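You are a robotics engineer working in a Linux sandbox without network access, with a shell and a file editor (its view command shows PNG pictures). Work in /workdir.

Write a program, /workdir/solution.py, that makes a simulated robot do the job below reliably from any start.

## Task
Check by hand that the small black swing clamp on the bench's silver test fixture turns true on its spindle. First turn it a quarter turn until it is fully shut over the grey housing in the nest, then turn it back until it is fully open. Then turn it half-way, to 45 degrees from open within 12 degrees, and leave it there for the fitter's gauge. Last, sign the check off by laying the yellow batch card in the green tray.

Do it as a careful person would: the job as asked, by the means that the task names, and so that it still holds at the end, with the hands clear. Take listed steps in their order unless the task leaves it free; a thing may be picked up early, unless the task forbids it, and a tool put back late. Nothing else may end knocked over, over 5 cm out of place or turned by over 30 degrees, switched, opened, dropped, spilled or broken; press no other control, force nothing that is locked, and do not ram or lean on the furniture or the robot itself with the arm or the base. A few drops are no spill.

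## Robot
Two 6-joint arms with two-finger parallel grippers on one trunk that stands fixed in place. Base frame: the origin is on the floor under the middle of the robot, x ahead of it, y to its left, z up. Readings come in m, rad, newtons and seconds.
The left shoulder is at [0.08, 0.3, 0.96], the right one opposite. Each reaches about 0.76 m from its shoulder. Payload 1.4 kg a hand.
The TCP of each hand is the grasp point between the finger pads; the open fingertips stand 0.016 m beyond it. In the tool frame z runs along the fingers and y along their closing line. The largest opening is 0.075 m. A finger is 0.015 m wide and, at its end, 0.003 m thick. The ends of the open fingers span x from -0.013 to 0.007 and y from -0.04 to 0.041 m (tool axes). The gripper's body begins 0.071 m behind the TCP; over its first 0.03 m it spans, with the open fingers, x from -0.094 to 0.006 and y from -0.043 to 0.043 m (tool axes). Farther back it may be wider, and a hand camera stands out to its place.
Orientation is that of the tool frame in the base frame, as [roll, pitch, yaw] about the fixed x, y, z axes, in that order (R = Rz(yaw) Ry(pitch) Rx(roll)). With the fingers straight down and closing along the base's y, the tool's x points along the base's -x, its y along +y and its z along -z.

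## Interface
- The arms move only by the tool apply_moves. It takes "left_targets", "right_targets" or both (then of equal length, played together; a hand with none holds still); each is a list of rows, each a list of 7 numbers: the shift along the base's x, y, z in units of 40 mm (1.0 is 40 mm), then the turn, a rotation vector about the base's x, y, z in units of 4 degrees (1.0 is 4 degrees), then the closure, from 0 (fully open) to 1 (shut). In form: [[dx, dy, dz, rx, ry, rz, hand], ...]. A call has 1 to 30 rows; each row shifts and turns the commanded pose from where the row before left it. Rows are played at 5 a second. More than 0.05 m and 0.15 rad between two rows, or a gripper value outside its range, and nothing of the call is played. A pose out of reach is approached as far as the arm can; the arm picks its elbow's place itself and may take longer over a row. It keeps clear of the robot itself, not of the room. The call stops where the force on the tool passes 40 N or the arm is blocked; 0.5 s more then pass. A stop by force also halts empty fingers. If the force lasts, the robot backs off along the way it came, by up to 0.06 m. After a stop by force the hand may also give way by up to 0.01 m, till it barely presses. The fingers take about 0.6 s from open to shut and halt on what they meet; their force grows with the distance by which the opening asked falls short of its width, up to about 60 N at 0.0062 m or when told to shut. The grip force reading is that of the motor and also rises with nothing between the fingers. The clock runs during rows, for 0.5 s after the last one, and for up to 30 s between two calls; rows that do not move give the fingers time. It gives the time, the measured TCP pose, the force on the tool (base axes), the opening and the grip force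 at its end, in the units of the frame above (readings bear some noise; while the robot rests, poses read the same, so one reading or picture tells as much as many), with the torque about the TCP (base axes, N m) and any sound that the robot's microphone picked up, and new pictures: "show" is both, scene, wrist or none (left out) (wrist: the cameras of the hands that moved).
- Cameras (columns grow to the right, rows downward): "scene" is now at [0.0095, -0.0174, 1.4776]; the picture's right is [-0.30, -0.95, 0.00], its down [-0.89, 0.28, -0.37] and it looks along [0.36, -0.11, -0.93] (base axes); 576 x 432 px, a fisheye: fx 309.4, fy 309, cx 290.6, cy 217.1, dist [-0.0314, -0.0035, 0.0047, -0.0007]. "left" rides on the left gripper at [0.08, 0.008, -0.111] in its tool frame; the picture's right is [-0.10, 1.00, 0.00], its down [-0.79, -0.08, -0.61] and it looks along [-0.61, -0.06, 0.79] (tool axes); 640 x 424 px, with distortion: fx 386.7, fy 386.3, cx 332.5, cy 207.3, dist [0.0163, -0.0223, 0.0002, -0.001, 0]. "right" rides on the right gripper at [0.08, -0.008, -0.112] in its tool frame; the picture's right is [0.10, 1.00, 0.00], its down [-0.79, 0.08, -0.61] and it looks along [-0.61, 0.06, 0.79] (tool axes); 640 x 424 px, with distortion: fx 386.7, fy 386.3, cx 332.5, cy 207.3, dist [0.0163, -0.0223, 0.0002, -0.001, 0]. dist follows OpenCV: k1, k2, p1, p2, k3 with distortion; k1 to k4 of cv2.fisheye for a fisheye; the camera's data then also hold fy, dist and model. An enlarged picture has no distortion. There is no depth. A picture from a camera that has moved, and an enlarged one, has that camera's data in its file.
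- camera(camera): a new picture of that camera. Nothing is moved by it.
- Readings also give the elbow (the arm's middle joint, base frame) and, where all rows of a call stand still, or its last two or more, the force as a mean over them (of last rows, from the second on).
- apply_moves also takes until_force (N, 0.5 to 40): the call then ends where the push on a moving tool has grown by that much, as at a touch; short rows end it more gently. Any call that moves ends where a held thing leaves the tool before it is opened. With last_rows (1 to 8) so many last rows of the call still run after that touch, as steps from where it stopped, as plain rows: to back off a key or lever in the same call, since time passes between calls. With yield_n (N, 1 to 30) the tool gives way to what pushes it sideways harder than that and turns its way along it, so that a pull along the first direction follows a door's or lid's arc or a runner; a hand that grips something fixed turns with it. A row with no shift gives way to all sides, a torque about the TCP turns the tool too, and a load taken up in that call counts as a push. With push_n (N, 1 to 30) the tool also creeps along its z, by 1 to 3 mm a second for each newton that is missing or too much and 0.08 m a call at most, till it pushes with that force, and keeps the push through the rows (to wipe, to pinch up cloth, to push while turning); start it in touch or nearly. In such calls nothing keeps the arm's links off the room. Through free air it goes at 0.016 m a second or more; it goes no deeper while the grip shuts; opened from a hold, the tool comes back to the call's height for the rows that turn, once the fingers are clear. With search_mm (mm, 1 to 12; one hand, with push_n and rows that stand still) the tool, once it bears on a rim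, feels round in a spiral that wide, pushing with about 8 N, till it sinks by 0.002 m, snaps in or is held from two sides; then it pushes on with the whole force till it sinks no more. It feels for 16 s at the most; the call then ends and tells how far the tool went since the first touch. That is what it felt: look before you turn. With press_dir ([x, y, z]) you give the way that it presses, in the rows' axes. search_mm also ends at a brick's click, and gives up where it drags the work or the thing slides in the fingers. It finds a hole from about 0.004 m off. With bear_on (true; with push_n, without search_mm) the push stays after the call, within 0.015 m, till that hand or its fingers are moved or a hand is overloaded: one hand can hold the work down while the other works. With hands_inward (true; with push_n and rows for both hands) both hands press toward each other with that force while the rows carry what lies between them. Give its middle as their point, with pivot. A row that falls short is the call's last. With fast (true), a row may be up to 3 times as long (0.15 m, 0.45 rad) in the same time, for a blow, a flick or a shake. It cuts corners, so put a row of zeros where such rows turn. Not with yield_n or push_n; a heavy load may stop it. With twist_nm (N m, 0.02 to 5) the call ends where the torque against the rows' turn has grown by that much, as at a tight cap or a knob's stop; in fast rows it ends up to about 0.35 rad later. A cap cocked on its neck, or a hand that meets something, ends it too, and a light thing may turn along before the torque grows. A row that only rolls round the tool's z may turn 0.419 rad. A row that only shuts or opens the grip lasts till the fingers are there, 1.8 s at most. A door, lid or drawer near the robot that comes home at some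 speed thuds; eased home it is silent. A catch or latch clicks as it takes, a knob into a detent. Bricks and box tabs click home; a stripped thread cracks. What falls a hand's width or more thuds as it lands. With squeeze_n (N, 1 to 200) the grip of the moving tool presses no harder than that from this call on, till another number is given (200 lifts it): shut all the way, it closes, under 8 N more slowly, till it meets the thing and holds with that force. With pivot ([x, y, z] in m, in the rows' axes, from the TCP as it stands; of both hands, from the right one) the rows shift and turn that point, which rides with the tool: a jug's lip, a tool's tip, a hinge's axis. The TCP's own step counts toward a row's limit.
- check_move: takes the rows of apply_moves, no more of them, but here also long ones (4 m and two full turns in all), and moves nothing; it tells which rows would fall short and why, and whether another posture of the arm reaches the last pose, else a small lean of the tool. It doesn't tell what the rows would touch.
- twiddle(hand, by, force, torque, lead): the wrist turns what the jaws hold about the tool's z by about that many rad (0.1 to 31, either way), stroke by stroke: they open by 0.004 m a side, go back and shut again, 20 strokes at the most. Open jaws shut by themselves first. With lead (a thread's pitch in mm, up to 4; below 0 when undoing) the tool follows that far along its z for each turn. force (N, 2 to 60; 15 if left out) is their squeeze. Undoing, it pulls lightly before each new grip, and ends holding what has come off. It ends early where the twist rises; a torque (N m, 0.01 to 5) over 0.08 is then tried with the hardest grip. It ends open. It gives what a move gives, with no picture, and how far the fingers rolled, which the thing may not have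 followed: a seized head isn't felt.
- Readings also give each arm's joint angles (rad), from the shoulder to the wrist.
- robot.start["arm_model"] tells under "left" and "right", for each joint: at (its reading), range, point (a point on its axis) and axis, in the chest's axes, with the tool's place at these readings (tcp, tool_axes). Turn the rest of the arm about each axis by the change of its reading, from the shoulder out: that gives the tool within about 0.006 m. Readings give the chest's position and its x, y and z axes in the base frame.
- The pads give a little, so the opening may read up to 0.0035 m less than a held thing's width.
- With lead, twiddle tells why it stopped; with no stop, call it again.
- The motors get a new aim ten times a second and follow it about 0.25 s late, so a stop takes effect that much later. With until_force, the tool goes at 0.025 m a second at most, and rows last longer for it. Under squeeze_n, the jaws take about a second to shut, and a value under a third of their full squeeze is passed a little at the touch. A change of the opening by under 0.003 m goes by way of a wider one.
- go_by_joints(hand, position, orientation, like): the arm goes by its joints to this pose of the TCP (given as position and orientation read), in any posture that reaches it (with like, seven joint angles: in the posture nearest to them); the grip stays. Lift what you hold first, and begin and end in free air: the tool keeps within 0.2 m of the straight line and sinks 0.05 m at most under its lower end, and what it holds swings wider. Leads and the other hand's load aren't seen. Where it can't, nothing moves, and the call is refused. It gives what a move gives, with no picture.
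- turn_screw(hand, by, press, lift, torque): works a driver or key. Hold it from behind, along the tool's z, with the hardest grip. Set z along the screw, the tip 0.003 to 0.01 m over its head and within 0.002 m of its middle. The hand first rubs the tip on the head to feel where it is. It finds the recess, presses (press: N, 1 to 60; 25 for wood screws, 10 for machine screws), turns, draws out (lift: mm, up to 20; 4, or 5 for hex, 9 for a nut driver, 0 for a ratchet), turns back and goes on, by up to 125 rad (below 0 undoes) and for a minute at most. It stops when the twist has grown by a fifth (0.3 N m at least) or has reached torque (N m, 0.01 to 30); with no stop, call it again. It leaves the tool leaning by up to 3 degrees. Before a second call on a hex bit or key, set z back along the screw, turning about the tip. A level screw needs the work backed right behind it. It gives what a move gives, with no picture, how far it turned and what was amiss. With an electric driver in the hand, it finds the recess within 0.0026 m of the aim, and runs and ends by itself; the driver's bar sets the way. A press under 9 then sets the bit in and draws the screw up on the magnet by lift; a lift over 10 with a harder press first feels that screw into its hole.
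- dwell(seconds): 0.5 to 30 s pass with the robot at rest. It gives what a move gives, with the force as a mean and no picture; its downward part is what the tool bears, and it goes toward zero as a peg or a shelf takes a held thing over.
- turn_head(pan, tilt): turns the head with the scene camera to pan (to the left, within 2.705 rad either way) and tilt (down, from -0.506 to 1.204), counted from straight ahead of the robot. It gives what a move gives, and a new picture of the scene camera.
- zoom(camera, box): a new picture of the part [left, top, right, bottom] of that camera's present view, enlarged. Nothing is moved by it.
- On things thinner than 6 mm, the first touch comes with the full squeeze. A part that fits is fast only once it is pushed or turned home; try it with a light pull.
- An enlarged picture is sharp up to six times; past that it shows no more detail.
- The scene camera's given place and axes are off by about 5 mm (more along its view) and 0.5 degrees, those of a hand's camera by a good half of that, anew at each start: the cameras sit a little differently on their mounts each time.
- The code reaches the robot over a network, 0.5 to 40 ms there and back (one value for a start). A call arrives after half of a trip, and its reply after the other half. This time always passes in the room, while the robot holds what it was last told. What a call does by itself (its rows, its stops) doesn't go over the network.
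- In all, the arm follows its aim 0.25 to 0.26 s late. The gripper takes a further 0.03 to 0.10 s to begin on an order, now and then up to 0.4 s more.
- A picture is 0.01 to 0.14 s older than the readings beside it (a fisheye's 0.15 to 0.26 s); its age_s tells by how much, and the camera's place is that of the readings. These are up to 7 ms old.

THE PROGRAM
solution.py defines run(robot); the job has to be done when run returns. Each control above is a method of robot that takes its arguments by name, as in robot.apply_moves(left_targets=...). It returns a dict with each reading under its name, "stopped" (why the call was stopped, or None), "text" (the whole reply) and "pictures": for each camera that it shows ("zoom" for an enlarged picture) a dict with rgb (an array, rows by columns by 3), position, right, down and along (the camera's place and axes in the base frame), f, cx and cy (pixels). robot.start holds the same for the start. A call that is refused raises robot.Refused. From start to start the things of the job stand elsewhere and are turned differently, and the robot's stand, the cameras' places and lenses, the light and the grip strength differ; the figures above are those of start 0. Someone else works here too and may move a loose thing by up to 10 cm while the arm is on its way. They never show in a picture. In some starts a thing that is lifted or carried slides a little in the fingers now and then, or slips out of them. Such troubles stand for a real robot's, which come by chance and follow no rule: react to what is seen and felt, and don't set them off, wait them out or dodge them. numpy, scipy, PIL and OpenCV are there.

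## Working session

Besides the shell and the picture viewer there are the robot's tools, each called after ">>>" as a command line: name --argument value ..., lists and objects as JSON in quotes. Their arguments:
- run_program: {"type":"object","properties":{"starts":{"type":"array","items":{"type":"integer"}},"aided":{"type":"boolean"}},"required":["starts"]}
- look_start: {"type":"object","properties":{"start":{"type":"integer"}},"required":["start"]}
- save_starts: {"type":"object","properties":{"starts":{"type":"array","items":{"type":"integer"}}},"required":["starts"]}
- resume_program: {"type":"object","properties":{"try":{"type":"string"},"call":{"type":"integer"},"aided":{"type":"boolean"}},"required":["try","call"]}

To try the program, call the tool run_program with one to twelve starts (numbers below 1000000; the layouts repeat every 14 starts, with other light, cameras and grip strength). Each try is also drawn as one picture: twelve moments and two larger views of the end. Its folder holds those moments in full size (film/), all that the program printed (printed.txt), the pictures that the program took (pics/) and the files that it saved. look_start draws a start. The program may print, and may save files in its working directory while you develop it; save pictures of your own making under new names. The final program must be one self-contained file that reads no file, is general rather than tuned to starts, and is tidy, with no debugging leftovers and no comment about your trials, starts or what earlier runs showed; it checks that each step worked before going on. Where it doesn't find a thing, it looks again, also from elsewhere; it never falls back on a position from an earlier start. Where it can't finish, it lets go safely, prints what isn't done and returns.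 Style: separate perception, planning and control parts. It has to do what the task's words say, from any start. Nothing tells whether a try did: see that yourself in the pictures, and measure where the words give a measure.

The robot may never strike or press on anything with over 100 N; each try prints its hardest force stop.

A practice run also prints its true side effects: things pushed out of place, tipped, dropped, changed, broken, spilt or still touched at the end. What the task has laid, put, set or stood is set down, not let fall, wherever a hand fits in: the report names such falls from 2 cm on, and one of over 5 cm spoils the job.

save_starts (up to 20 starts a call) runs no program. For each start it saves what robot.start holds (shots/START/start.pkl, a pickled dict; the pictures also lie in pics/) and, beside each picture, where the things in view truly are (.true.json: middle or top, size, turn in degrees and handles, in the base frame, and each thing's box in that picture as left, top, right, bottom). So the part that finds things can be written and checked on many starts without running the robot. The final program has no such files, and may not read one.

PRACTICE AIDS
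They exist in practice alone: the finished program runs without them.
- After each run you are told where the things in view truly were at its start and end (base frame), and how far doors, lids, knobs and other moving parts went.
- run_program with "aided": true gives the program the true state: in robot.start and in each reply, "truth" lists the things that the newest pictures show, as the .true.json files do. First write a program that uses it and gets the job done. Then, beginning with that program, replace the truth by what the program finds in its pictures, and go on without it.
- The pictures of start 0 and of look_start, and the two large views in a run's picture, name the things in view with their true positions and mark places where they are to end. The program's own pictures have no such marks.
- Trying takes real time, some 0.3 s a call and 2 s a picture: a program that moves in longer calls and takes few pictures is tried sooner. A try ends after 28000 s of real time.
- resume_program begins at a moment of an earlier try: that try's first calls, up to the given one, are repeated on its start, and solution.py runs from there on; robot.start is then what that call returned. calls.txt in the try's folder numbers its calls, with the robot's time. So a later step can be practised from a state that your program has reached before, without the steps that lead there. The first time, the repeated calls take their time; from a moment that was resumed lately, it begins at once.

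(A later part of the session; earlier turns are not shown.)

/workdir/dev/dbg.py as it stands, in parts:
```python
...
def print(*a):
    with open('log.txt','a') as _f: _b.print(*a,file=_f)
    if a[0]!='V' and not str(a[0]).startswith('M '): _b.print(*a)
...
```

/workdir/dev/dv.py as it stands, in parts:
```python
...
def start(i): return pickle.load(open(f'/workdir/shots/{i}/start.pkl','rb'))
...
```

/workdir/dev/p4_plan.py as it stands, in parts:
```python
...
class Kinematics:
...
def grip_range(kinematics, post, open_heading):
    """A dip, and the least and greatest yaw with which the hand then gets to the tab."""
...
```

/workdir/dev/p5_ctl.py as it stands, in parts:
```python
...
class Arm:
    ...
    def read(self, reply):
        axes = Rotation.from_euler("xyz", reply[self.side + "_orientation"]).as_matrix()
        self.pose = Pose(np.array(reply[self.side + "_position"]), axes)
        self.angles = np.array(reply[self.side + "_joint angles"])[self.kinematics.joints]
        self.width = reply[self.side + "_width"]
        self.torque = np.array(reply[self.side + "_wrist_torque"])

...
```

>>> run_program --starts '[21,25,16,49,60,68,38,41]' --aided true

```text
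start 21: the program ran to its end; ended at 333 s after 189 calls; force stops 0; side effects: none; picture: runs/027_start21/film.png
truly, at the start (base frame, m): test fixture clamp middle [0.738, 0.287, 1.064], turned to 0.0 degrees (shut 90.0, open 0.0); batch card middle [0.531, 0.128, 0.88], turned 179.0 degrees; green pass tray middle [0.435, -0.174, 0.902], turned -77.0 degrees; top drawer middle [0.552, -0.405, 0.676], slid to 0.0 (shut 0.0, open 0.42); terminal block middle [0.645, 0.334, 0.893], turned -114.0 degrees; terminal block middle [0.65, 0.424, 0.893], turned -87.0 degrees; terminal block middle [0.67, 0.058, 0.905], turned -90.0 degrees; switch housing middle [0.682, 0.036, 0.896], turned -90.0 degrees
truly, at the end (base frame, m): test fixture clamp middle [0.749, 0.292, 1.06], turned to 46.9 degrees (shut 90.0, open 0.0); batch card middle [0.452, -0.194, 0.884], turned 112.0 degrees; green pass tray middle [0.434, -0.173, 0.902], turned -77.0 degrees; terminal block middle [0.65, 0.424, 0.893], turned -87.0 degrees; switch housing middle [0.648, 0.6, 0.892], turned -87.0 degrees
truly, parts that move: test fixture clamp turns from 90 (shut) to 0 (open) degrees: 0 at the start, 0 to 90 on the way, 46.9 at the end; top drawer slides from 0 (shut) to 420 (open) mm: 0 at the start, 0 to 0 on the way, 0 at the end; test fixture clamp spindle slides from 0 (shut) to 8 (open) mm: 0 at the start, 0 to 8 on the way, 4.2 at the end; test fixture clamp pad slides from 0 (shut) to 3 (open) mm: -0 at the start, -0 to 1.2 on the way, -0 at the end; test fixture tilting table turns from 0 (shut) to 65 (open) degrees: 0 at the start, 0 to 0 on the way, 0 at the end; press ram slides from -1 (shut) to 52 (open) mm: -0 at the start, -0 to -0 on the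 way, -0 at the end; press lever turns from 0 (shut) to 70 (open) degrees: -0 at the start, -0 to -0 on the way, -0 at the end; air valve turns from 0 (shut) to 90 (open) degrees: 90 at the start, 90 to 90 on the way, 90 at the end
Trying again: the hand's camera does not see the clamp
The clamp stands at 90 degrees from open.
The clamp stands at -0 degrees from open.
The clamp stands at 47 degrees from open.
Trying again: the card has been moved
The card lies in the tray.
Done.

start 25: the program ran to its end; ended at 291 s after 161 calls; force stops 0; side effects: none; picture: runs/027_start25/film.png
truly, at the start (base frame, m): test fixture clamp middle [0.738, 0.187, 1.064], turned to 0.0 degrees (shut 90.0, open 0.0); batch card middle [0.479, 0.008, 0.88], turned 134.0 degrees; green pass tray middle [0.451, -0.319, 0.902], turned 110.0 degrees; terminal block middle [0.65, 0.308, 0.893], turned -87.0 degrees; terminal block middle [0.645, 0.218, 0.893], turned -114.0 degrees; switch housing middle [0.648, 0.5, 0.892], turned -87.0 degrees
truly, at the end (base frame, m): test fixture clamp middle [0.749, 0.191, 1.06], turned to 44.1 degrees (shut 90.0, open 0.0); batch card middle [0.485, -0.343, 0.884], turned 104.0 degrees; green pass tray middle [0.451, -0.319, 0.902], turned 109.0 degrees; switch housing middle [0.648, 0.5, 0.892], turned -87.0 degrees
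truly, parts that move: test fixture clamp turns from 90 (shut) to 0 (open) degrees: 0 at the start, 0 to 90 on the way, 44.1 at the end; press ram slides from -1 (shut) to 52 (open) mm: -0 at the start, -0 to -0 on the way, -0 at the end; test fixture clamp spindle slides from 0 (shut) to 8 (open) mm: 0 at the start, 0 to 8 on the way, 3.9 at the end; press lever turns from 0 (shut) to 70 (open) degrees: -0 at the start, -0 to -0 on the way, -0 at the end; test fixture tilting table turns from 0 (shut) to 65 (open) degrees: 0 at the start, 0 to 0 on the way, 0 at the end; test fixture clamp pad slides from 0 (shut) to 3 (open) mm: -0 at the start, -0 to 1.2 on the way, -0 at the end; air valve turns from 0 (shut) to 90 (open) degrees: 90 at the start, 90 to 90 on the way, 90 at the end; main switch turns from 0 (shut) to 90 (open) degrees: 90 at the start, 90 to 90 on the way, 90 at the end
The clamp stands at 90 degrees from open.
The clamp stands at 0 degrees from open.
The clamp stands at 44 degrees from open.
The card lies in the tray.
Done.

start 16: the program ran to its end; ended at 443 s after 268 calls; force stops 0; side effects: none; picture: runs/027_start16/film.png
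truly, at the start (base frame, m): test fixture clamp middle [0.738, 0.187, 1.064], turned to 0.0 degrees (shut 90.0, open 0.0); batch card middle [0.534, -0.011, 0.88], turned -122.0 degrees; green pass tray middle [0.447, -0.331, 0.902], turned -22.0 degrees; terminal block middle [0.65, 0.276, 0.893], turned -87.0 degrees; terminal block middle [0.645, 0.186, 0.893], turned -114.0 degrees; switch housing middle [0.648, 0.5, 0.892], turned -87.0 degrees
truly, at the end (base frame, m): test fixture clamp middle [0.748, 0.191, 1.06], turned to 43.7 degrees (shut 90.0, open 0.0); batch card middle [0.466, -0.347, 0.884], turned -165.0 degrees; green pass tray middle [0.449, -0.333, 0.902], turned -22.0 degrees; switch housing middle [0.648, 0.5, 0.892], turned -87.0 degrees
truly, parts that move: test fixture clamp turns from 90 (shut) to 0 (open) degrees: 0 at the start, 0 to 90 on the way, 43.7 at the end; press ram slides from -1 (shut) to 52 (open) mm: -0 at the start, -0 to -0 on the way, -0 at the end; test fixture clamp spindle slides from 0 (shut) to 8 (open) mm: 0 at the start, 0 to 8 on the way, 3.9 at the end; test fixture tilting table turns from 0 (shut) to 65 (open) degrees: 0 at the start, 0 to 0 on the way, 0 at the end; press lever turns from 0 (shut) to 70 (open) degrees: -0 at the start, -0 to -0 on the way, -0 at the end; test fixture clamp pad slides from 0 (shut) to 3 (open) mm: -0 at the start, -0 to 1.2 on the way, -0 at the end; air valve turns from 0 (shut) to 90 (open) degrees: 90 at the start, 90 to 90 on the way, 90 at the end; main switch turns from 0 (shut) to 90 (open) degrees: 90 at the start, 90 to 90 on the way, 90 at the end
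The clamp stands at 90 degrees from open.
The clamp stands at -0 degrees from open.
The clamp stands at 43 degrees from open.
The card lies in the tray.
Done.

start 49: the program ran to its end; ended at 314 s after 178 calls; force stops 0; side effects: none; picture: runs/027_start49/film.png
truly, at the start (base frame, m): test fixture clamp middle [0.738, 0.287, 1.064], turned to 0.0 degrees (shut 90.0, open 0.0); batch card middle [0.531, 0.128, 0.88], turned 179.0 degrees; green pass tray middle [0.435, -0.174, 0.902], turned -77.0 degrees; top drawer middle [0.552, -0.405, 0.676], slid to 0.0 (shut 0.0, open 0.42); terminal block middle [0.645, 0.334, 0.893], turned -114.0 degrees; terminal block middle [0.65, 0.424, 0.893], turned -87.0 degrees; terminal block middle [0.67, 0.058, 0.905], turned -90.0 degrees; switch housing middle [0.682, 0.036, 0.896], turned -90.0 degrees
truly, at the end (base frame, m): test fixture clamp middle [0.749, 0.291, 1.06], turned to 45.8 degrees (shut 90.0, open 0.0); batch card middle [0.469, -0.188, 0.884], turned 110.0 degrees; green pass tray middle [0.434, -0.173, 0.902], turned -77.0 degrees; terminal block middle [0.65, 0.424, 0.893], turned -87.0 degrees; switch housing middle [0.648, 0.6, 0.892], turned -87.0 degrees
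truly, parts that move: test fixture clamp turns from 90 (shut) to 0 (open) degrees: 0 at the start, 0 to 90 on the way, 45.8 at the end; top drawer slides from 0 (shut) to 420 (open) mm: 0 at the start, 0 to 0 on the way, 0 at the end; test fixture clamp spindle slides from 0 (shut) to 8 (open) mm: 0 at the start, 0 to 8 on the way, 4.1 at the end; test fixture clamp pad slides from 0 (shut) to 3 (open) mm: -0 at the start, -0 to 1.2 on the way, -0 at the end; test fixture tilting table turns from 0 (shut) to 65 (open) degrees: 0 at the start, 0 to 0 on the way, 0 at the end; press ram slides from -1 (shut) to 52 (open) mm: -0 at the start, -0 to -0 on the way, -0 at the end; press lever turns from 0 (shut) to 70 (open) degrees: -0 at the start, -0 to -0 on the way, -0 at the end; air valve turns from 0 (shut) to 90 (open) degrees: 90 at the start, 90 to 90 on the way, 90 at the end
Trying again: the hand's camera does not see the clamp
The clamp stands at 90 degrees from open.
The clamp stands at -0 degrees from open.
The clamp stands at 46 degrees from open.
The card lies in the tray.
Done.

start 60: the program ran to its end; ended at 337 s after 196 calls; force stops 0; side effects: none; picture: runs/027_start60/film.png
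truly, at the start (base frame, m): test fixture clamp middle [0.738, 0.287, 1.064], turned to 0.0 degrees (shut 90.0, open 0.0); batch card middle [0.533, 0.107, 0.88], turned -44.0 degrees; green pass tray middle [0.461, -0.198, 0.902], turned -179.0 degrees; top drawer middle [0.552, -0.405, 0.676], slid to 0.0 (shut 0.0, open 0.42); terminal block middle [0.645, 0.284, 0.893], turned -114.0 degrees; terminal block middle [0.65, 0.374, 0.893], turned -87.0 degrees; terminal block middle [0.67, 0.008, 0.905], turned -90.0 degrees; switch housing middle [0.682, -0.158, 0.896], turned -87.0 degrees; terminal block middle [0.669, -0.137, 0.905], turned -87.0 degrees
truly, at the end (base frame, m): test fixture clamp middle [0.749, 0.291, 1.06], turned to 45.0 degrees (shut 90.0, open 0.0); batch card middle [0.496, -0.212, 0.884], turned -95.0 degrees; green pass tray middle [0.461, -0.197, 0.902], turned -179.0 degrees
truly, parts that move: test fixture clamp turns from 90 (shut) to 0 (open) degrees: 0 at the start, 0 to 90 on the way, 45 at the end; top drawer slides from 0 (shut) to 420 (open) mm: 0 at the start, 0 to 0 on the way, 0 at the end; test fixture clamp spindle slides from 0 (shut) to 8 (open) mm: 0 at the start, 0 to 8 on the way, 4 at the end; test fixture clamp pad slides from 0 (shut) to 3 (open) mm: -0 at the start, -0 to 1.2 on the way, -0 at the end; test fixture tilting table turns from 0 (shut) to 65 (open) degrees: 0 at the start, 0 to 0 on the way, 0 at the end; press ram slides from -1 (shut) to 52 (open) mm: -0 at the start, -0 to -0 on the way, -0 at the end; press lever turns from 0 (shut) to 70 (open) degrees: -0 at the start, -0 to -0 on the way, -0 at the end; air valve turns from 0 (shut) to 90 (open) degrees: 90 at the start, 90 to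 90 on the way, 90 at the end
The clamp stands at 90 degrees from open.
The clamp stands at 0 degrees from open.
The clamp stands at 45 degrees from open.
The card lies in the tray.
Done.

start 68: the program ran to its end; ended at 368 s after 209 calls; force stops 0; side effects: none; picture: runs/027_start68/film.png
truly, at the start (base frame, m): test fixture clamp middle [0.738, 0.137, 1.064], turned to 0.0 degrees (shut 90.0, open 0.0); batch card middle [0.4, 0.052, 0.88], turned 59.0 degrees; green pass tray middle [0.394, -0.25, 0.902], turned -89.0 degrees; terminal block middle [0.583, 0.3, 0.893], turned -87.0 degrees; terminal block middle [0.578, 0.21, 0.893], turned -114.0 degrees; switch housing middle [0.648, 0.45, 0.892], turned -87.0 degrees
truly, at the end (base frame, m): test fixture clamp middle [0.748, 0.141, 1.06], turned to 41.9 degrees (shut 90.0, open 0.0); batch card middle [0.405, -0.274, 0.884], turned 94.0 degrees; green pass tray middle [0.394, -0.25, 0.902], turned -89.0 degrees; terminal block middle [0.583, 0.3, 0.893], turned -87.0 degrees
truly, parts that move: test fixture clamp turns from 90 (shut) to 0 (open) degrees: 0 at the start, 0 to 90 on the way, 41.9 at the end; press ram slides from -1 (shut) to 52 (open) mm: -0 at the start, -0 to -0 on the way, -0 at the end; press lever turns from 0 (shut) to 70 (open) degrees: -0 at the start, -0 to -0 on the way, -0 at the end; test fixture clamp spindle slides from 0 (shut) to 8 (open) mm: 0 at the start, 0 to 8 on the way, 3.7 at the end; test fixture tilting table turns from 0 (shut) to 65 (open) degrees: 0 at the start, 0 to 0 on the way, 0 at the end; test fixture clamp pad slides from 0 (shut) to 3 (open) mm: -0 at the start, -0 to 1.2 on the way, -0 at the end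; air valve turns from 0 (shut) to 90 (open) degrees: 90 at the start, 90 to 90 on the way, 90 at the end; main switch turns from 0 (shut) to 90 (open) degrees: 90 at the start, 90 to 90 on the way, 90 at the end
The clamp stands at 90 degrees from open.
Trying again: the hand's camera does not see the clamp
The clamp stands at 0 degrees from open.
The clamp stands at 42 degrees from open.
Trying again: the card is not where it was
The card lies in the tray.
Done.

start 38: the program ran to its end; ended at 49 s after 29 calls; force stops 2, the hardest at 40 N; side effects: test clamp is still touched; picture: runs/027_start38/film.png
truly, at the start (base frame, m): test fixture clamp middle [0.738, 0.237, 1.064], turned to 0.0 degrees (shut 90.0, open 0.0); batch card middle [0.478, 0.003, 0.88], turned -6.0 degrees; green pass tray middle [0.436, -0.34, 0.902], turned 58.0 degrees; terminal block middle [0.65, 0.303, 0.893], turned -87.0 degrees; terminal block middle [0.645, 0.213, 0.893], turned -114.0 degrees; switch housing middle [0.648, 0.55, 0.892], turned -87.0 degrees
truly, at the end (base frame, m): test fixture clamp middle [0.753, 0.249, 1.057], turned to 76.9 degrees (shut 90.0, open 0.0); batch card middle [0.478, 0.003, 0.88], turned -6.0 degrees; green pass tray middle [0.436, -0.34, 0.902], turned 58.0 degrees; test fixture clamp spindle middle [0.738, 0.252, 1.038], slid to 0.0068 (shut 0.0, open 0.008); terminal block middle [0.792, 0.282, 1.04], turned -90.0 degrees; test fixture clamp pad middle [0.781, 0.242, 1.045], slid to 0.0002 (shut 0.0, open 0.003); switch housing middle [0.804, 0.26, 1.031], turned -90.0 degrees; test fixture tilting table middle [0.793, 0.263, 1.01], turned to 0.0 degrees (shut 0.0, open 65.0); terminal block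 middle [0.65, 0.303, 0.893], turned -87.0 degrees; terminal block middle [0.645, 0.213, 0.893], turned -114.0 degrees; air valve middle [1.015, 0.168, 0.953], turned to 90.0 degrees (shut 0.0, open 90.0); switch housing middle [0.648, 0.55, 0.892], turned -87.0 degrees; terminal block middle [0.67, -0.063, 0.905], turned -90.0 degrees; press ram middle [0.784, 0.673, 1.074], slid to -0.0 (shut -0.001, open 0.052); main switch middle [1.005, -0.017, 0.955], turned to 90.0 degrees (shut 0.0, open 90.0); switch housing middle [0.788, -0.085, 0.896], turned -92.0 degrees
truly, parts that move: test fixture clamp turns from 90 (shut) to 0 (open) degrees: 0 at the start, 0 to 76.9 on the way, 76.9 at the end; test fixture clamp spindle slides from 0 (shut) to 8 (open) mm: 0 at the start, 0 to 6.8 on the way, 6.8 at the end; press ram slides from -1 (shut) to 52 (open) mm: -0 at the start, -0 to -0 on the way, -0 at the end; test fixture tilting table turns from 0 (shut) to 65 (open) degrees: 0 at the start, 0 to 0 on the way, 0 at the end; test fixture clamp pad slides from 0 (shut) to 3 (open) mm: -0 at the start, -0 to 0.2 on the way, 0.2 at the end; press lever turns from 0 (shut) to 70 (open) degrees: -0 at the start, -0 to -0 on the way, -0 at the end; air valve turns from 0 (shut) to 90 (open) degrees: 90 at the start, 90 to 90 on the way, 90 at the end; main switch turns from 0 (shut) to 90 (open) degrees: 90 at the start, 90 to 90 on the way, 90 at the end
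An arm stays where it is, as the left arm was stopped: stopped in row 9 (left hand): the force on the tool passed its limit at 40 N (the readings are from after the stop); the commanded pose is now the measured one
Stopped, as the left arm was stopped: stopped in row 6 (left hand): the force on the tool passed its limit at 40 N (the readings are from after the stop); the commanded pose is now the measured one. Not done: shut the clamp, open the clamp, set the clamp half-way, lay the card in the tray.

start 41: the program ran to its end; ended at 289 s after 161 calls; force stops 0; side effects: none; picture: runs/027_start41/film.png
truly, at the start (base frame, m): test fixture clamp middle [0.738, 0.287, 1.064], turned to 0.0 degrees (shut 90.0, open 0.0); batch card middle [0.444, 0.173, 0.88], turned 128.0 degrees; green pass tray middle [0.402, -0.09, 0.902], turned -90.0 degrees; top drawer middle [0.552, -0.405, 0.676], slid to 0.0 (shut 0.0, open 0.42); terminal block middle [0.592, 0.084, 0.905], turned -90.0 degrees; switch housing middle [0.604, 0.062, 0.896], turned -90.0 degrees; terminal block middle [0.591, -0.061, 0.905], turned -87.0 degrees; switch housing middle [0.604, -0.082, 0.896], turned -87.0 degrees; black parts tray middle [0.657, -0.01, 0.891], turned -90.0 degrees
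truly, at the end (base frame, m): test fixture clamp middle [0.749, 0.291, 1.06], turned to 45.6 degrees (shut 90.0, open 0.0); batch card middle [0.409, -0.092, 0.884], turned 73.0 degrees; green pass tray middle [0.402, -0.09, 0.902], turned -90.0 degrees; terminal block middle [0.572, 0.45, 0.893], turned -87.0 degrees; terminal block middle [0.567, 0.36, 0.893], turned -114.0 degrees; switch housing middle [0.648, 0.6, 0.892], turned -87.0 degrees
truly, parts that move: test fixture clamp turns from 90 (shut) to 0 (open) degrees: 0 at the start, 0 to 90 on the way, 45.6 at the end; top drawer slides from 0 (shut) to 420 (open) mm: 0 at the start, 0 to 0 on the way, 0 at the end; test fixture clamp spindle slides from 0 (shut) to 8 (open) mm: 0 at the start, 0 to 8 on the way, 4.1 at the end; test fixture clamp pad slides from 0 (shut) to 3 (open) mm: -0 at the start, -0 to 1.2 on the way, -0 at the end; test fixture tilting table turns from 0 (shut) to 65 (open) degrees: 0 at the start, 0 to 0 on the way, 0 at the end; press ram slides from -1 (shut) to 52 (open) mm: -0 at the start, -0 to -0 on the way, -0 at the end; press lever turns from 0 (shut) to 70 (open) degrees: -0 at the start, -0 to -0 on the way, -0 at the end; air valve turns from 0 (shut) to 90 (open) degrees: 90 at the start, 90 to 90 on the way, 90 at the end
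The clamp stands at 90 degrees from open.
The clamp stands at -0 degrees from open.
The clamp stands at 46 degrees from open.
The card lies in the tray.
Done.
```

```bash
cd /workdir; cut -c1-220 runs/027_start38/log.txt; ls runs/027_start38/pics | grep png | tr '\n' ' '
```

```text
M 4 l travel<rest [0.235, 0.507, 1.048] yaw50 e [1, 0, -1] F [0, 0, -1] Tz 0.01 w 0.0749 el1.58     card [0.478, 0.003, 0.88] -6.0 0
M 7 r travel<rest [0.234, -0.504, 1.045] yaw-50 e [0, 3, -4] F [2, 0, -1] Tz 0.06 w 0.0749 el1.59     card [0.478, 0.003, 0.88] -6.0 0
V tray (0.435 -0.342 0.884 h57.6 t0.1) q [1.0, 1.0, 1.0] cpu0.1
V survey [(0.477 -0.002 0.884 h174.4 t0.0) (0.435 -0.342 0.884 h57.6 t0.1) (0.320 -0.002 0.884 h0.0 t0.0)] q [1.0, 1.0, 1.0] cpu0.6
V find_clamp (0.745 0.249 1.041 h-90.0 t0.1) q [0.79] cpu0.5
M 17 l travel<come_near [0.51, 0.482, 1.015] yaw22 e [-121, 225, -34] F [-5, -2, 0] Tz -0.02 w 0.066 el1.79     card [0.478, 0.003, 0.88] -6.0 0
M 21 l travel<come_near [0.631, 0.259, 1.056] yaw-4 e [0, 1, 7] F [1, 0, 3] Tz 0.02 w 0.066 el1.98     ang 0.0
V find [(0.725 0.249 1.084 h-91.1 t3.4) [1.3, -0.9, 2.6] 0.662] q [0.43, 0.86, 0.33] cpu0.4
M 23 l come_near [0.649, 0.257, 1.096] yaw-4 e [-1, 2, -3] F [-3, 0, -1] Tz 0.0 w 0.066 el1.80     ang 0.0
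V find [(0.728 0.249 1.082 h-91.7 t2.6) [1.3, -0.9, 2.6] 0.662] q [0.36, 0.91, 0.26] cpu0.5
V grip_range [-4 -52.330 41.670] q [] cpu0.2
V plan_stroke [True -17.959 -4 0.000 59.629] q [] cpu0.2
M 25 l circle_to<take_hold [0.645, 0.276, 1.125] yaw-18 e [-2, 0, 5] F [-5, 0, 0] Tz 0.02 w 0.066 el1.72     ang 0.0
M 27 l take_hold<turn_to [0.661, 0.262, 1.101] yaw-18 e [-3, 1, -2] F [-5, 0, 0] Tz -0.03 w 0.066 el1.69     ang 0.0
V find [(0.730 0.248 1.080 h-94.1 t4.3) [1.3, -0.9, 2.6] 0.662] q [0.33, 0.8, 0.4] cpu0.6
M 29 l reach<take_hold [0.683, 0.256, 1.118] yaw-18 e [-3, 1, 4] F [-7, 0, -1] Tz -0.03 w 0.066 el1.54     ang 0.0
M 30 l reach<take_hold [0.685, 0.256, 1.113] yaw-18 e [-1, 1, 4] F [-4, 1, 0] Tz -0.02 w 0.066 el1.54     ang 0.0
V find [(0.730 0.248 1.078 h-91.4 t4.0) [1.3, -0.9, 2.6] 0.662] q [0.32, 0.78, 0.43] cpu0.5
M 31 l reach<take_hold [0.699, 0.251, 1.112] yaw-18 e [-2, 1, 4] F [-7, 0, -2] Tz -0.05 w 0.066 el1.45     ang 0.0
M 35 l reach<take_hold [0.727, 0.24, 1.114] yaw-18 e [-4, 1, 5] F [-8, 1, -2] Tz -0.02 w 0.066 el1.26     ang 0.0
M 38 l set_jaws<take_hold [0.728, 0.24, 1.113] yaw-18 e [-3, 1, 4] F [-4, 0, 1] Tz -0.01 w 0.0386 el1.25     ang 0.1
M 44 l swing<turn_to [0.736, 0.248, 1.131] yaw41 e [-2, 4, 27] F [-15, 5, 0] Tz 0.01 w 0.0386 el0.57     ang 60.6
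M 46 l set_jaws<let_go [0.737, 0.247, 1.112] yaw41 e [-1, 3, 8] F [-12, 4, -2] Tz -0.07 w 0.0657 el0.55     ang 60.6
M 47 l let_go<turn_to [0.735, 0.239, 1.092] yaw41 e [64, 54, -29] F [15, -4, 2] Tz 0.0 w 0.0657 el0.52  stopped in row 6 (left hand): the force on the tool passed its limit at 40 N (the readings are from after the stop);
M 49 l travel<rest [0.746, 0.277, 1.086] yaw16 e [513, -230, 37] F [-12, 1, -4] Tz 0.07 w 0.0683 el0.79  stopped in row 9 (left hand): the force on the tool passed its limit at 40 N (the readings are from after the stop)
An arm stays where it is, as the left arm was stopped: stopped in row 9 (left hand): the force on the tool passed its limit at 40 N (the readings are from after the stop); the commanded pose is now the measured one
Stopped, as the left arm was stopped: stopped in row 6 (left hand): the force on the tool passed its limit at 40 N (the readings are from after the stop); the commanded pose is now the measured one. Not done: shut the cl
000_left.png 000_right.png 000_scene.png 004_scene.png 006_scene.png 007_zoom.png 008_scene.png 010_scene.png 011_zoom.png 012_zoom.png 016_left.png 018_left.png 022_left.png 025_left.png 
```

View /workdir/runs/027_start38/film.png

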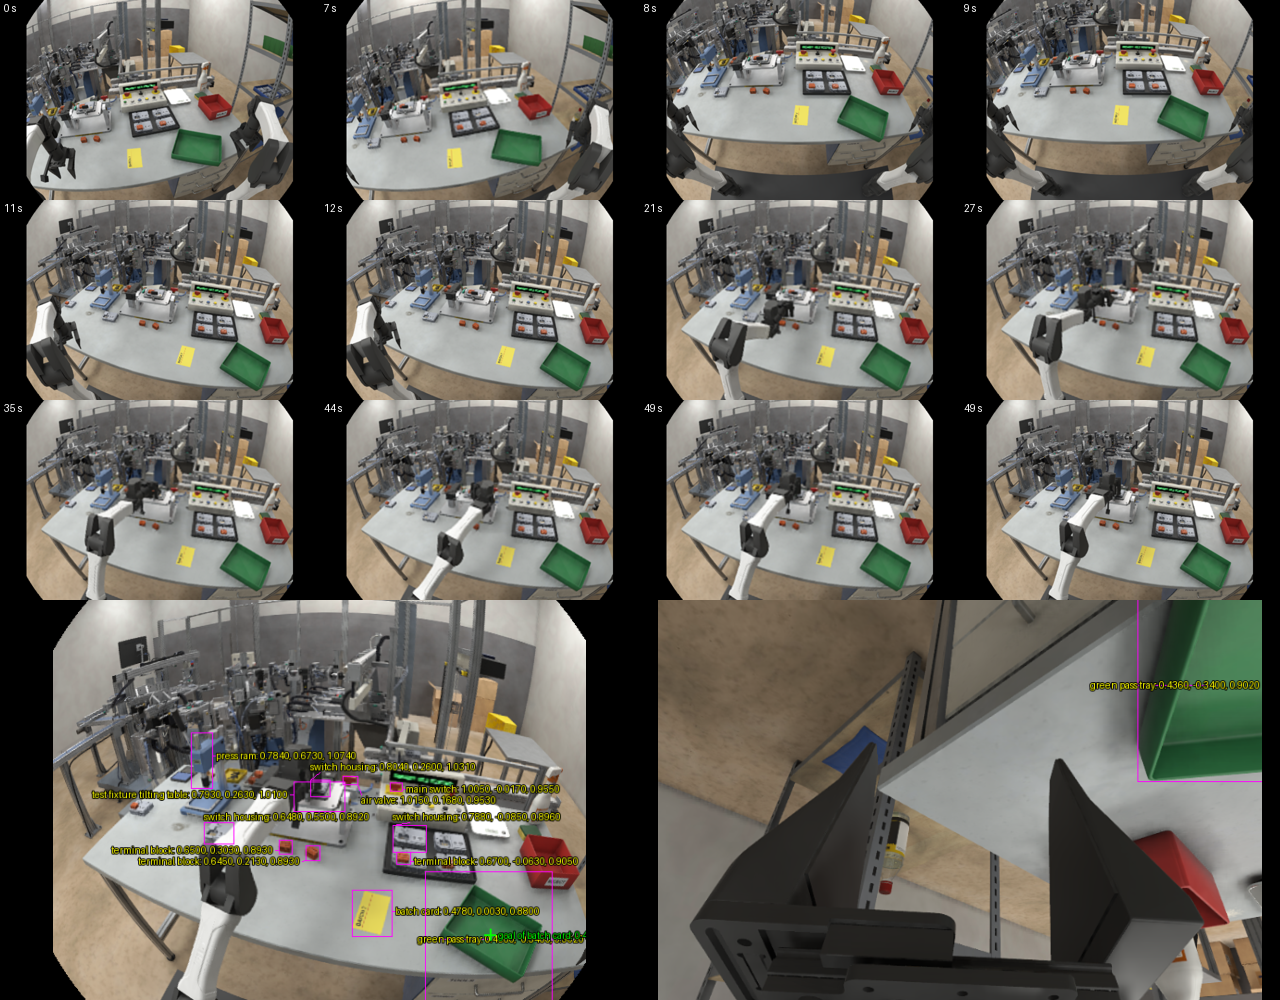

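```bash
cd /workdir; tail -8 runs/027_start38/calls.txt | cut -c1-400; grep -h -A2 "swing<turn_to" runs/027_start*/log.txt | cut -c1-150 | head -70
```

```text
22 29.6 s camera
23 31.4 s apply_moves
24 35.3 s apply_moves
25 37.8 s apply_moves
26 43.8 s apply_moves
27 45.5 s apply_moves
28 47.1 s apply_moves
29 49.3 s apply_moves
M 43 l swing<turn_to [0.744, 0.196, 1.094] yaw35 e [-3, 5, 9] F [-13, 5, 0] Tz -0.12 w 0.0385 el0.47     ang 53.9
M 46 l set_jaws<let_go [0.745, 0.198, 1.09] yaw35 e [-2, 7, 5] F [4, -2, 1] Tz 0.02 w 0.0655 el0.46     ang 54.0
M 50 l let_go<turn_to [0.678, 0.142, 1.093] yaw33 e [6, 0, -10] F [7, -4, 0] Tz -0.03 w 0.0655 el1.05     ang 54.0
--
M 111 l swing<turn_to [0.737, 0.197, 1.085] yaw-55 e [-1, -4, 3] F [-18, -2, -3] Tz 0.03 w 0.0076 el0.57     ang 34.8
M 114 l set_jaws<let_go [0.737, 0.196, 1.083] yaw-55 e [-1, -6, 2] F [5, 1, 1] Tz 0.02 w 0.0398 el0.56     ang 34.7
M 119 l let_go<turn_to [0.692, 0.272, 1.089] yaw-54 e [5, -1, -9] F [8, 1, 1] Tz 0.04 w 0.0398 el1.03     ang 34.7
--
M 178 l swing<turn_to [0.741, 0.195, 1.089] yaw35 e [-3, 3, 3] F [-9, 4, -1] Tz -0.09 w 0.0391 el0.56     ang 43.7
M 180 l set_jaws<let_go [0.741, 0.196, 1.089] yaw36 e [-2, 4, 3] F [0, 0, 0] Tz -0.03 w 0.0661 el0.56     ang 43.7
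M 185 l let_go<turn_to [0.677, 0.141, 1.093] yaw34 e [5, -2, -9] F [6, -4, 0] Tz -0.03 w 0.0661 el1.04     ang 43.7
--
M 49 l swing<turn_to [0.74, 0.302, 1.095] yaw47 e [-5, 3, 3] F [-18, 3, -1] Tz 0.0 w 0.0382 el0.60     ang 66.1
M 51 l set_jaws<let_go [0.743, 0.3, 1.095] yaw45 e [-2, 0, 3] F [4, 0, 2] Tz 0.05 w 0.0663 el0.59     ang 66.1
M 56 l let_go<turn_to [0.684, 0.237, 1.098] yaw45 e [3, 0, -10] F [-3, 2, -2] Tz -0.03 w 0.0663 el1.07     ang 66.1
--
M 130 l swing<turn_to [0.721, 0.308, 1.083] yaw-47 e [6, 7, -2] F [-7, -3, -4] Tz 0.11 w 0.0082 el0.92     ang 43.3
M 131 l set_jaws<let_go [0.717, 0.305, 1.082] yaw-48 e [2, 3, -4] F [-8, -2, -2] Tz 0.06 w 0.0402 el0.92     ang 43.3
M 136 l let_go<turn_to [0.661, 0.367, 1.091] yaw-48 e [4, -1, -11] F [7, 2, 1] Tz 0.04 w 0.0402 el1.19     ang 43.3
--
M 193 l swing<turn_to [0.734, 0.299, 1.095] yaw47 e [-3, -1, -4] F [-12, 2, 0] Tz -0.07 w 0.039 el0.71     ang 46.9
M 195 l set_jaws<let_go [0.736, 0.298, 1.096] yaw46 e [-1, -2, -4] F [-7, 1, -1] Tz 0.07 w 0.0659 el0.71     ang 46.9
M 200 l let_go<turn_to [0.679, 0.237, 1.102] yaw45 e [4, -1, -13] F [8, -2, 1] Tz -0.04 w 0.0659 el1.11     ang 46.9
--
M 43 l swing<turn_to [0.747, 0.198, 1.074] yaw34 e [-7, 4, 3] F [-11, 4, 0] Tz -0.08 w 0.039 el0.58     ang 55.3
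M 45 l set_jaws<let_go [0.746, 0.198, 1.074] yaw35 e [-8, 3, 3] F [1, 0, -1] Tz -0.01 w 0.066 el0.58     ang 55.4
M 50 l let_go<turn_to [0.681, 0.147, 1.078] yaw33 e [3, 1, -9] F [7, -2, 0] Tz -0.04 w 0.066 el1.11     ang 55.4
--
M 110 l swing<turn_to [0.747, 0.197, 1.076] yaw-52 e [-1, -5, 5] F [-16, -2, -2] Tz 0.15 w 0.0076 el0.58     ang 37.1
M 112 l set_jaws<let_go [0.746, 0.196, 1.077] yaw-52 e [-1, -6, 6] F [2, -1, 1] Tz 0.02 w 0.0396 el0.58     ang 37.1
M 117 l let_go<turn_to [0.694, 0.271, 1.078] yaw-51 e [3, 0, -10] F [7, 1, 0] Tz 0.04 w 0.0396 el1.10     ang 37.1
--
M 172 l swing<turn_to [0.746, 0.198, 1.076] yaw35 e [-6, 2, 3] F [-14, 3, 0] Tz -0.11 w 0.0396 el0.57     ang 44.1
M 175 l set_jaws<let_go [0.745, 0.197, 1.075] yaw35 e [-7, 2, 3] F [4, -1, 1] Tz 0.0 w 0.0664 el0.58     ang 44.1
M 179 l let_go<turn_to [0.681, 0.147, 1.078] yaw33 e [3, 0, -12] F [6, -2, 0] Tz -0.05 w 0.0664 el1.09     ang 44.1
--
M 44 l swing<turn_to [0.736, 0.248, 1.131] yaw41 e [-2, 4, 27] F [-15, 5, 0] Tz 0.01 w 0.0386 el0.57     ang 60.6
M 46 l set_jaws<let_go [0.737, 0.247, 1.112] yaw41 e [-1, 3, 8] F [-12, 4, -2] Tz -0.07 w 0.0657 el0.55     ang 60.6
M 47 l let_go<turn_to [0.735, 0.239, 1.092] yaw41 e [64, 54, -29] F [15, -4, 2] Tz 0.0 w 0.0657 el0.52  stopped in row 6 (left hand): the force on the
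--
M 49 l swing<turn_to [0.746, 0.301, 1.084] yaw46 e [-3, 3, 3] F [-18, 3, -1] Tz -0.15 w 0.0389 el0.55     ang 65.3
M 52 l set_jaws<let_go [0.745, 0.303, 1.085] yaw47 e [-3, 5, 4] F [1, 0, 0] Tz 0.0 w 0.0658 el0.54     ang 65.3
M 56 l let_go<turn_to [0.689, 0.234, 1.089] yaw45 e [4, 0, -9] F [8, -3, 1] Tz -0.04 w 0.0658 el1.04     ang 65.3
--
M 115 l swing<turn_to [0.736, 0.3, 1.083] yaw-48 e [-1, 2, 3] F [-10, -2, -1] Tz 0.08 w 0.0077 el0.68     ang 42.3
M 117 l set_jaws<let_go [0.736, 0.301, 1.083] yaw-48 e [-1, 3, 3] F [0, 0, 0] Tz 0.01 w 0.0396 el0.67     ang 42.3
M 122 l let_go<turn_to [0.681, 0.365, 1.087] yaw-48 e [4, 1, -10] F [6, 2, 0] Tz 0.0 w 0.0396 el1.06     ang 42.3
--
M 179 l swing<turn_to [0.741, 0.298, 1.086] yaw46 e [-3, 1, 2] F [-11, 2, 0] Tz -0.08 w 0.0396 el0.65     ang 45.6
M 181 l set_jaws<let_go [0.741, 0.298, 1.086] yaw46 e [-3, 1, 2] F [0, 0, 0] Tz 0.0 w 0.0655 el0.65     ang 45.6
M 186 l let_go<turn_to [0.686, 0.236, 1.091] yaw45 e [4, 1, -10] F [7, -2, 1] Tz -0.02 w 0.0655 el1.07     ang 45.6
--
M 50 l swing<turn_to [0.741, 0.302, 1.094] yaw47 e [-3, 1, 4] F [-7, 2, 0] Tz -0.06 w 0.0376 el0.58     ang 70.6
M 52 l set_jaws<let_go [0.741, 0.303, 1.094] yaw46 e [-3, 1, 4] F [4, -1, 1] Tz -0.02 w 0.0656 el0.57     ang 70.6
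M 57 l let_go<turn_to [0.685, 0.236, 1.098] yaw46 e [4, 0, -9] F [8, -2, 0] Tz -0.07 w 0.0656 el1.04     ang 70.6
--
M 129 l swing<turn_to [0.735, 0.301, 1.093] yaw-49 e [4, 1, 0] F [-15, -5, -3] Tz 0.2 w 0.008 el0.61     ang 40.7
M 131 l set_jaws<let_go [0.732, 0.3, 1.095] yaw-50 e [1, 0, 2] F [-7, -3, -2] Tz 0.08 w 0.0396 el0.59     ang 40.6
M 135 l let_go<turn_to [0.678, 0.368, 1.098] yaw-50 e [4, 0, -11] F [7, 2, 0] Tz 0.07 w 0.0396 el0.98     ang 40.6
--
M 191 l swing<turn_to [0.733, 0.298, 1.094] yaw46 e [-4, -2, -10] F [-12, 1, 0] Tz -0.12 w 0.0392 el0.74     ang 45.8
M 192 l set_jaws<let_go [0.734, 0.298, 1.097] yaw45 e [-2, -2, -8] F [-9, 1, -2] Tz 0.06 w 0.0664 el0.73     ang 45.8
M 197 l let_go<turn_to [0.677, 0.237, 1.101] yaw44 e [4, 0, -20] F [8, -2, 1] Tz -0.09 w 0.0664 el1.12     ang 45.8
--
M 50 l swing<turn_to [0.752, 0.298, 1.072] yaw45 e [-1, 3, 6] F [-4, 0, 0] Tz 0.02 w 0.0394 el0.55     ang 63.0
M 52 l set_jaws<let_go [0.753, 0.3, 1.072] yaw45 e [-1, 4, 7] F [-4, 1, 0] Tz 0.02 w 0.0665 el0.54     ang 63.2
M 57 l let_go<turn_to [0.694, 0.233, 1.072] yaw45 e [3, 1, -9] F [6, -2, 1] Tz -0.02 w 0.0665 el1.05     ang 63.2
--
M 116 l swing<turn_to [0.744, 0.3, 1.073] yaw-48 e [-4, -2, 6] F [-2, 0, 2] Tz 0.04 w 0.0075 el0.48     ang 41.9
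M 118 l set_jaws<let_go [0.745, 0.3, 1.073] yaw-48 e [-3, -2, 6] F [-3, -1, 0] Tz -0.1 w 0.0394 el0.48     ang 41.9
```

```bash
cd /workdir; cat > solution.py <<'E'
import numpy as np
from scipy.spatial.transform import Rotation
def run(robot):
    s=robot.start
    R=Rotation.from_euler('xyz',s['left_orientation']).as_matrix(); z=R[:,2]; up=np.array([0,0,1.])
    def pr(r): print(np.round(r['left_position'],3),np.round(r['left_orientation'],2),r['left_contact_force'],np.round(r['left_joint angles'],3),r['stopped'])
    pr(s); robot.camera(camera='left')
    h=1-0.066/0.075
    steps=[(-.003*z+.012*up)/3]*3+[(-.009*z+.01*up)/3]*3+[-.006*z]*5
    for i,d in enumerate(steps):
        r=robot.apply_moves(left_targets=[[*(d/.04),0,0,0,h]],show='wrist' if i in(2,5,7) else 'none'); pr(r)
E
```

```text
(no output)
```

>>> resume_program --try "027_start38" --call 27 --aided true

```text
start 38: the program ran to its end; ended at 54 s after 12 calls; force stops 1, the hardest at 40 N; side effects: none; picture: runs/028_start38/film.png
truly, at the start (base frame, m): test fixture clamp middle [0.738, 0.237, 1.064], turned to 0.0 degrees (shut 90.0, open 0.0); batch card middle [0.478, 0.003, 0.88], turned -6.0 degrees; green pass tray middle [0.436, -0.34, 0.902], turned 58.0 degrees; terminal block middle [0.65, 0.303, 0.893], turned -87.0 degrees; terminal block middle [0.645, 0.213, 0.893], turned -114.0 degrees; switch housing middle [0.648, 0.55, 0.892], turned -87.0 degrees
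truly, at the end (base frame, m): test fixture clamp middle [0.751, 0.245, 1.059], turned to 60.6 degrees (shut 90.0, open 0.0); batch card middle [0.478, 0.003, 0.88], turned -6.0 degrees; green pass tray middle [0.436, -0.34, 0.902], turned 58.0 degrees; test fixture clamp spindle middle [0.738, 0.252, 1.039], slid to 0.0054 (shut 0.0, open 0.008); test fixture clamp pad middle [0.776, 0.23, 1.046], slid to -0.0 (shut 0.0, open 0.003); terminal block middle [0.792, 0.282, 1.04], turned -90.0 degrees; switch housing middle [0.804, 0.26, 1.031], turned -90.0 degrees; test fixture tilting table middle [0.793, 0.263, 1.01], turned to 0.0 degrees (shut 0.0, open 65.0); terminal block middle [0.67, -0.063, 0.905], turned -90.0 degrees; switch housing middle [0.682, -0.085, 0.896], turned -90.0 degrees; switch housing middle [0.788, -0.085, 0.896], turned -92.0 degrees; switch housing middle [0.648, 0.55, 0.892], turned -87.0 degrees; main switch middle [1.005, -0.017, 0.955], turned to 90.0 degrees (shut 0.0, open 90.0); black parts tray middle [0.735, -0.157, 0.891], turned -90.0 degrees
truly, parts that move: test fixture clamp turns from 90 (shut) to 0 (open) degrees: 0 at the start, 0 to 60.6 on the way, 60.6 at the end; press ram slides from -1 (shut) to 52 (open) mm: -0 at the start, -0 to -0 on the way, -0 at the end; test fixture tilting table turns from 0 (shut) to 65 (open) degrees: 0 at the start, 0 to 0 on the way, 0 at the end; press lever turns from 0 (shut) to 70 (open) degrees: -0 at the start, -0 to -0 on the way, -0 at the end; air valve turns from 0 (shut) to 90 (open) degrees: 90 at the start, 90 to 90 on the way, 90 at the end; main switch turns from 0 (shut) to 90 (open) degrees: 90 at the start, 90 to 90 on the way, 90 at the end; test fixture clamp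 spindle slides from 0 (shut) to 8 (open) mm: 5.4 at the start, 5.4 to 5.4 on the way, 5.4 at the end; test fixture clamp pad slides from 0 (shut) to 3 (open) mm: -0 at the start, -0 to -0 on the way, -0 at the end
[0.737 0.247 1.112] [-0.31  1.49  0.41] [-12.7, 4.6, -3.2] [ 0.29   1.073  0.     0.55  -0.192  2.578 -0.094] None
[0.735 0.246 1.119] [-0.35  1.49  0.37] [-9.6, 3.8, -2.2] [ 0.293  1.068  0.     0.534 -0.178  2.58  -0.096] None
[0.735 0.245 1.118] [-0.24  1.5   0.48] [-15.1, 5.2, -2.7] [ 0.295  1.08   0.     0.506 -0.152  2.581 -0.096] None
[0.738 0.243 1.093] [0.68 1.52 1.4 ] [13.2, -3.7, 0.3] [ 0.297  1.101  0.     0.527 -0.129  2.585 -0.093] stopped in row 1 (left hand): the force on the tool passed its limit at 40 N (the readings are from after the stop); the commanded pose is now the measured one
[0.736 0.243 1.095] [0.76 1.52 1.48] [15.2, -4.7, 0.7] [ 0.297  1.086  0.     0.546 -0.129  2.587 -0.093] None
[0.734 0.24  1.101] [0.52 1.52 1.24] [15.8, -4.4, 2.2] [ 0.302  1.073  0.     0.553 -0.136  2.59  -0.093] None
[0.732 0.238 1.101] [0.55 1.52 1.26] [9.4, -3.5, 0.9] [ 0.307  1.07   0.     0.559 -0.136  2.594 -0.093] None
[0.727 0.234 1.102] [0.6  1.52 1.32] [15.2, -5.1, 2.6] [ 0.316  1.033  0.     0.621 -0.161  2.602 -0.093] None
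[0.723 0.23  1.103] [0.5  1.52 1.22] [12.6, -3.8, 2.4] [ 0.325  1.007  0.     0.67  -0.187  2.613 -0.093] None
[0.72  0.226 1.102] [0.46 1.52 1.18] [11.6, -4.3, 2.6] [ 0.335  0.986  0.     0.714 -0.213  2.621 -0.093] None
[0.714 0.222 1.102] [0.47 1.52 1.19] [11.4, -4.4, 2.7] [ 0.344  0.955  0.     0.777 -0.246  2.63  -0.094] None
[0.709 0.219 1.101] [0.46 1.52 1.18] [11.4, -3.3, 1.7] [ 0.353  0.934  0.     0.819 -0.269  2.641 -0.098] None
```

```bash
cd /workdir/dev; cat > t18.py <<'E'
from dv import *
import re,os
for d in sorted(glob.glob('/workdir/runs/02[07]_start*')+glob.glob('/workdir/runs/017_start*')):
    i=int(d.split('start')[1]); f=d+'/log.txt' if os.path.exists(d+'/log.txt') else d+'/printed.txt'
    txt=open(f).read()
    m=re.findall(r'V find \[\((0\.7\d+) (\S+) (1\.\d+)',txt)
    if not m: continue
    post=np.median(np.array(m,float),0)
    K=Kinematics(start(i),'left'); out=[]
    for b in (0.45,0.6,0.7,0.8):
        Kinematics.LEAST_BEND=b
        dip,lo,hi=grip_range(K,post,-90); out.append((dip,int(hi-lo)))
    print(i,post,out)
E
python3 t18.py
```

```text
1 [0.753  0.249  1.0335] [(-4, 86), (-4, 81), (-8, 80), (-12, 77)]
2 [0.738  0.198  1.0585] [(-4, 87), (-4, 83), (-4, 78), (-8, 77)]
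4 [0.746 0.301 1.038] [(-4, 92), (-4, 88), (-4, 83), (-4, 77)]
5 [0.756 0.198 1.027] [(-4, 80), (-8, 79), (-12, 76), (-12, 70)]
6 [0.735  0.3015 1.058 ] [(-4, 96), (-4, 92), (-4, 87), (-4, 81)]
7 [0.733 0.303 1.066] [(-4, 96), (-4, 90), (-4, 86), (-4, 80)]
13 [0.7375 0.301  1.053 ] [(-4, 96), (-4, 90), (-4, 86), (-4, 80)]
5 [0.756  0.1985 1.029 ] [(-4, 79), (-8, 78), (-12, 76), (-12, 70)]
8 [0.752 0.201 1.033] [(-4, 82), (-4, 77), (-8, 77), (-12, 73)]
9 [0.735 0.2   1.061] [(-4, 89), (-4, 85), (-4, 80), (-8, 79)]
16 [0.738  0.198  1.0585] [(-4, 87), (-4, 83), (-4, 78), (-8, 77)]
21 [0.732 0.303 1.065] [(-4, 96), (-4, 92), (-4, 88), (-4, 82)]
25 [0.7465 0.2005 1.043 ] [(-4, 85), (-4, 80), (-8, 79), (-12, 76)]
38 [0.729  0.2485 1.081 ] [(-4, 93), (-4, 88), (-4, 83), (-4, 77)]
41 [0.737 0.301 1.055] [(-4, 96), (-4, 90), (-4, 86), (-4, 80)]
49 [0.731 0.303 1.065] [(-4, 98), (-4, 93), (-4, 88), (-4, 83)]
60 [0.746  0.3    1.0395] [(-4, 92), (-4, 88), (-4, 83), (-4, 77)]
68 [0.754 0.151 1.031] [(-8, 77), (-12, 75), (-12, 70), (-12, 63)]
```

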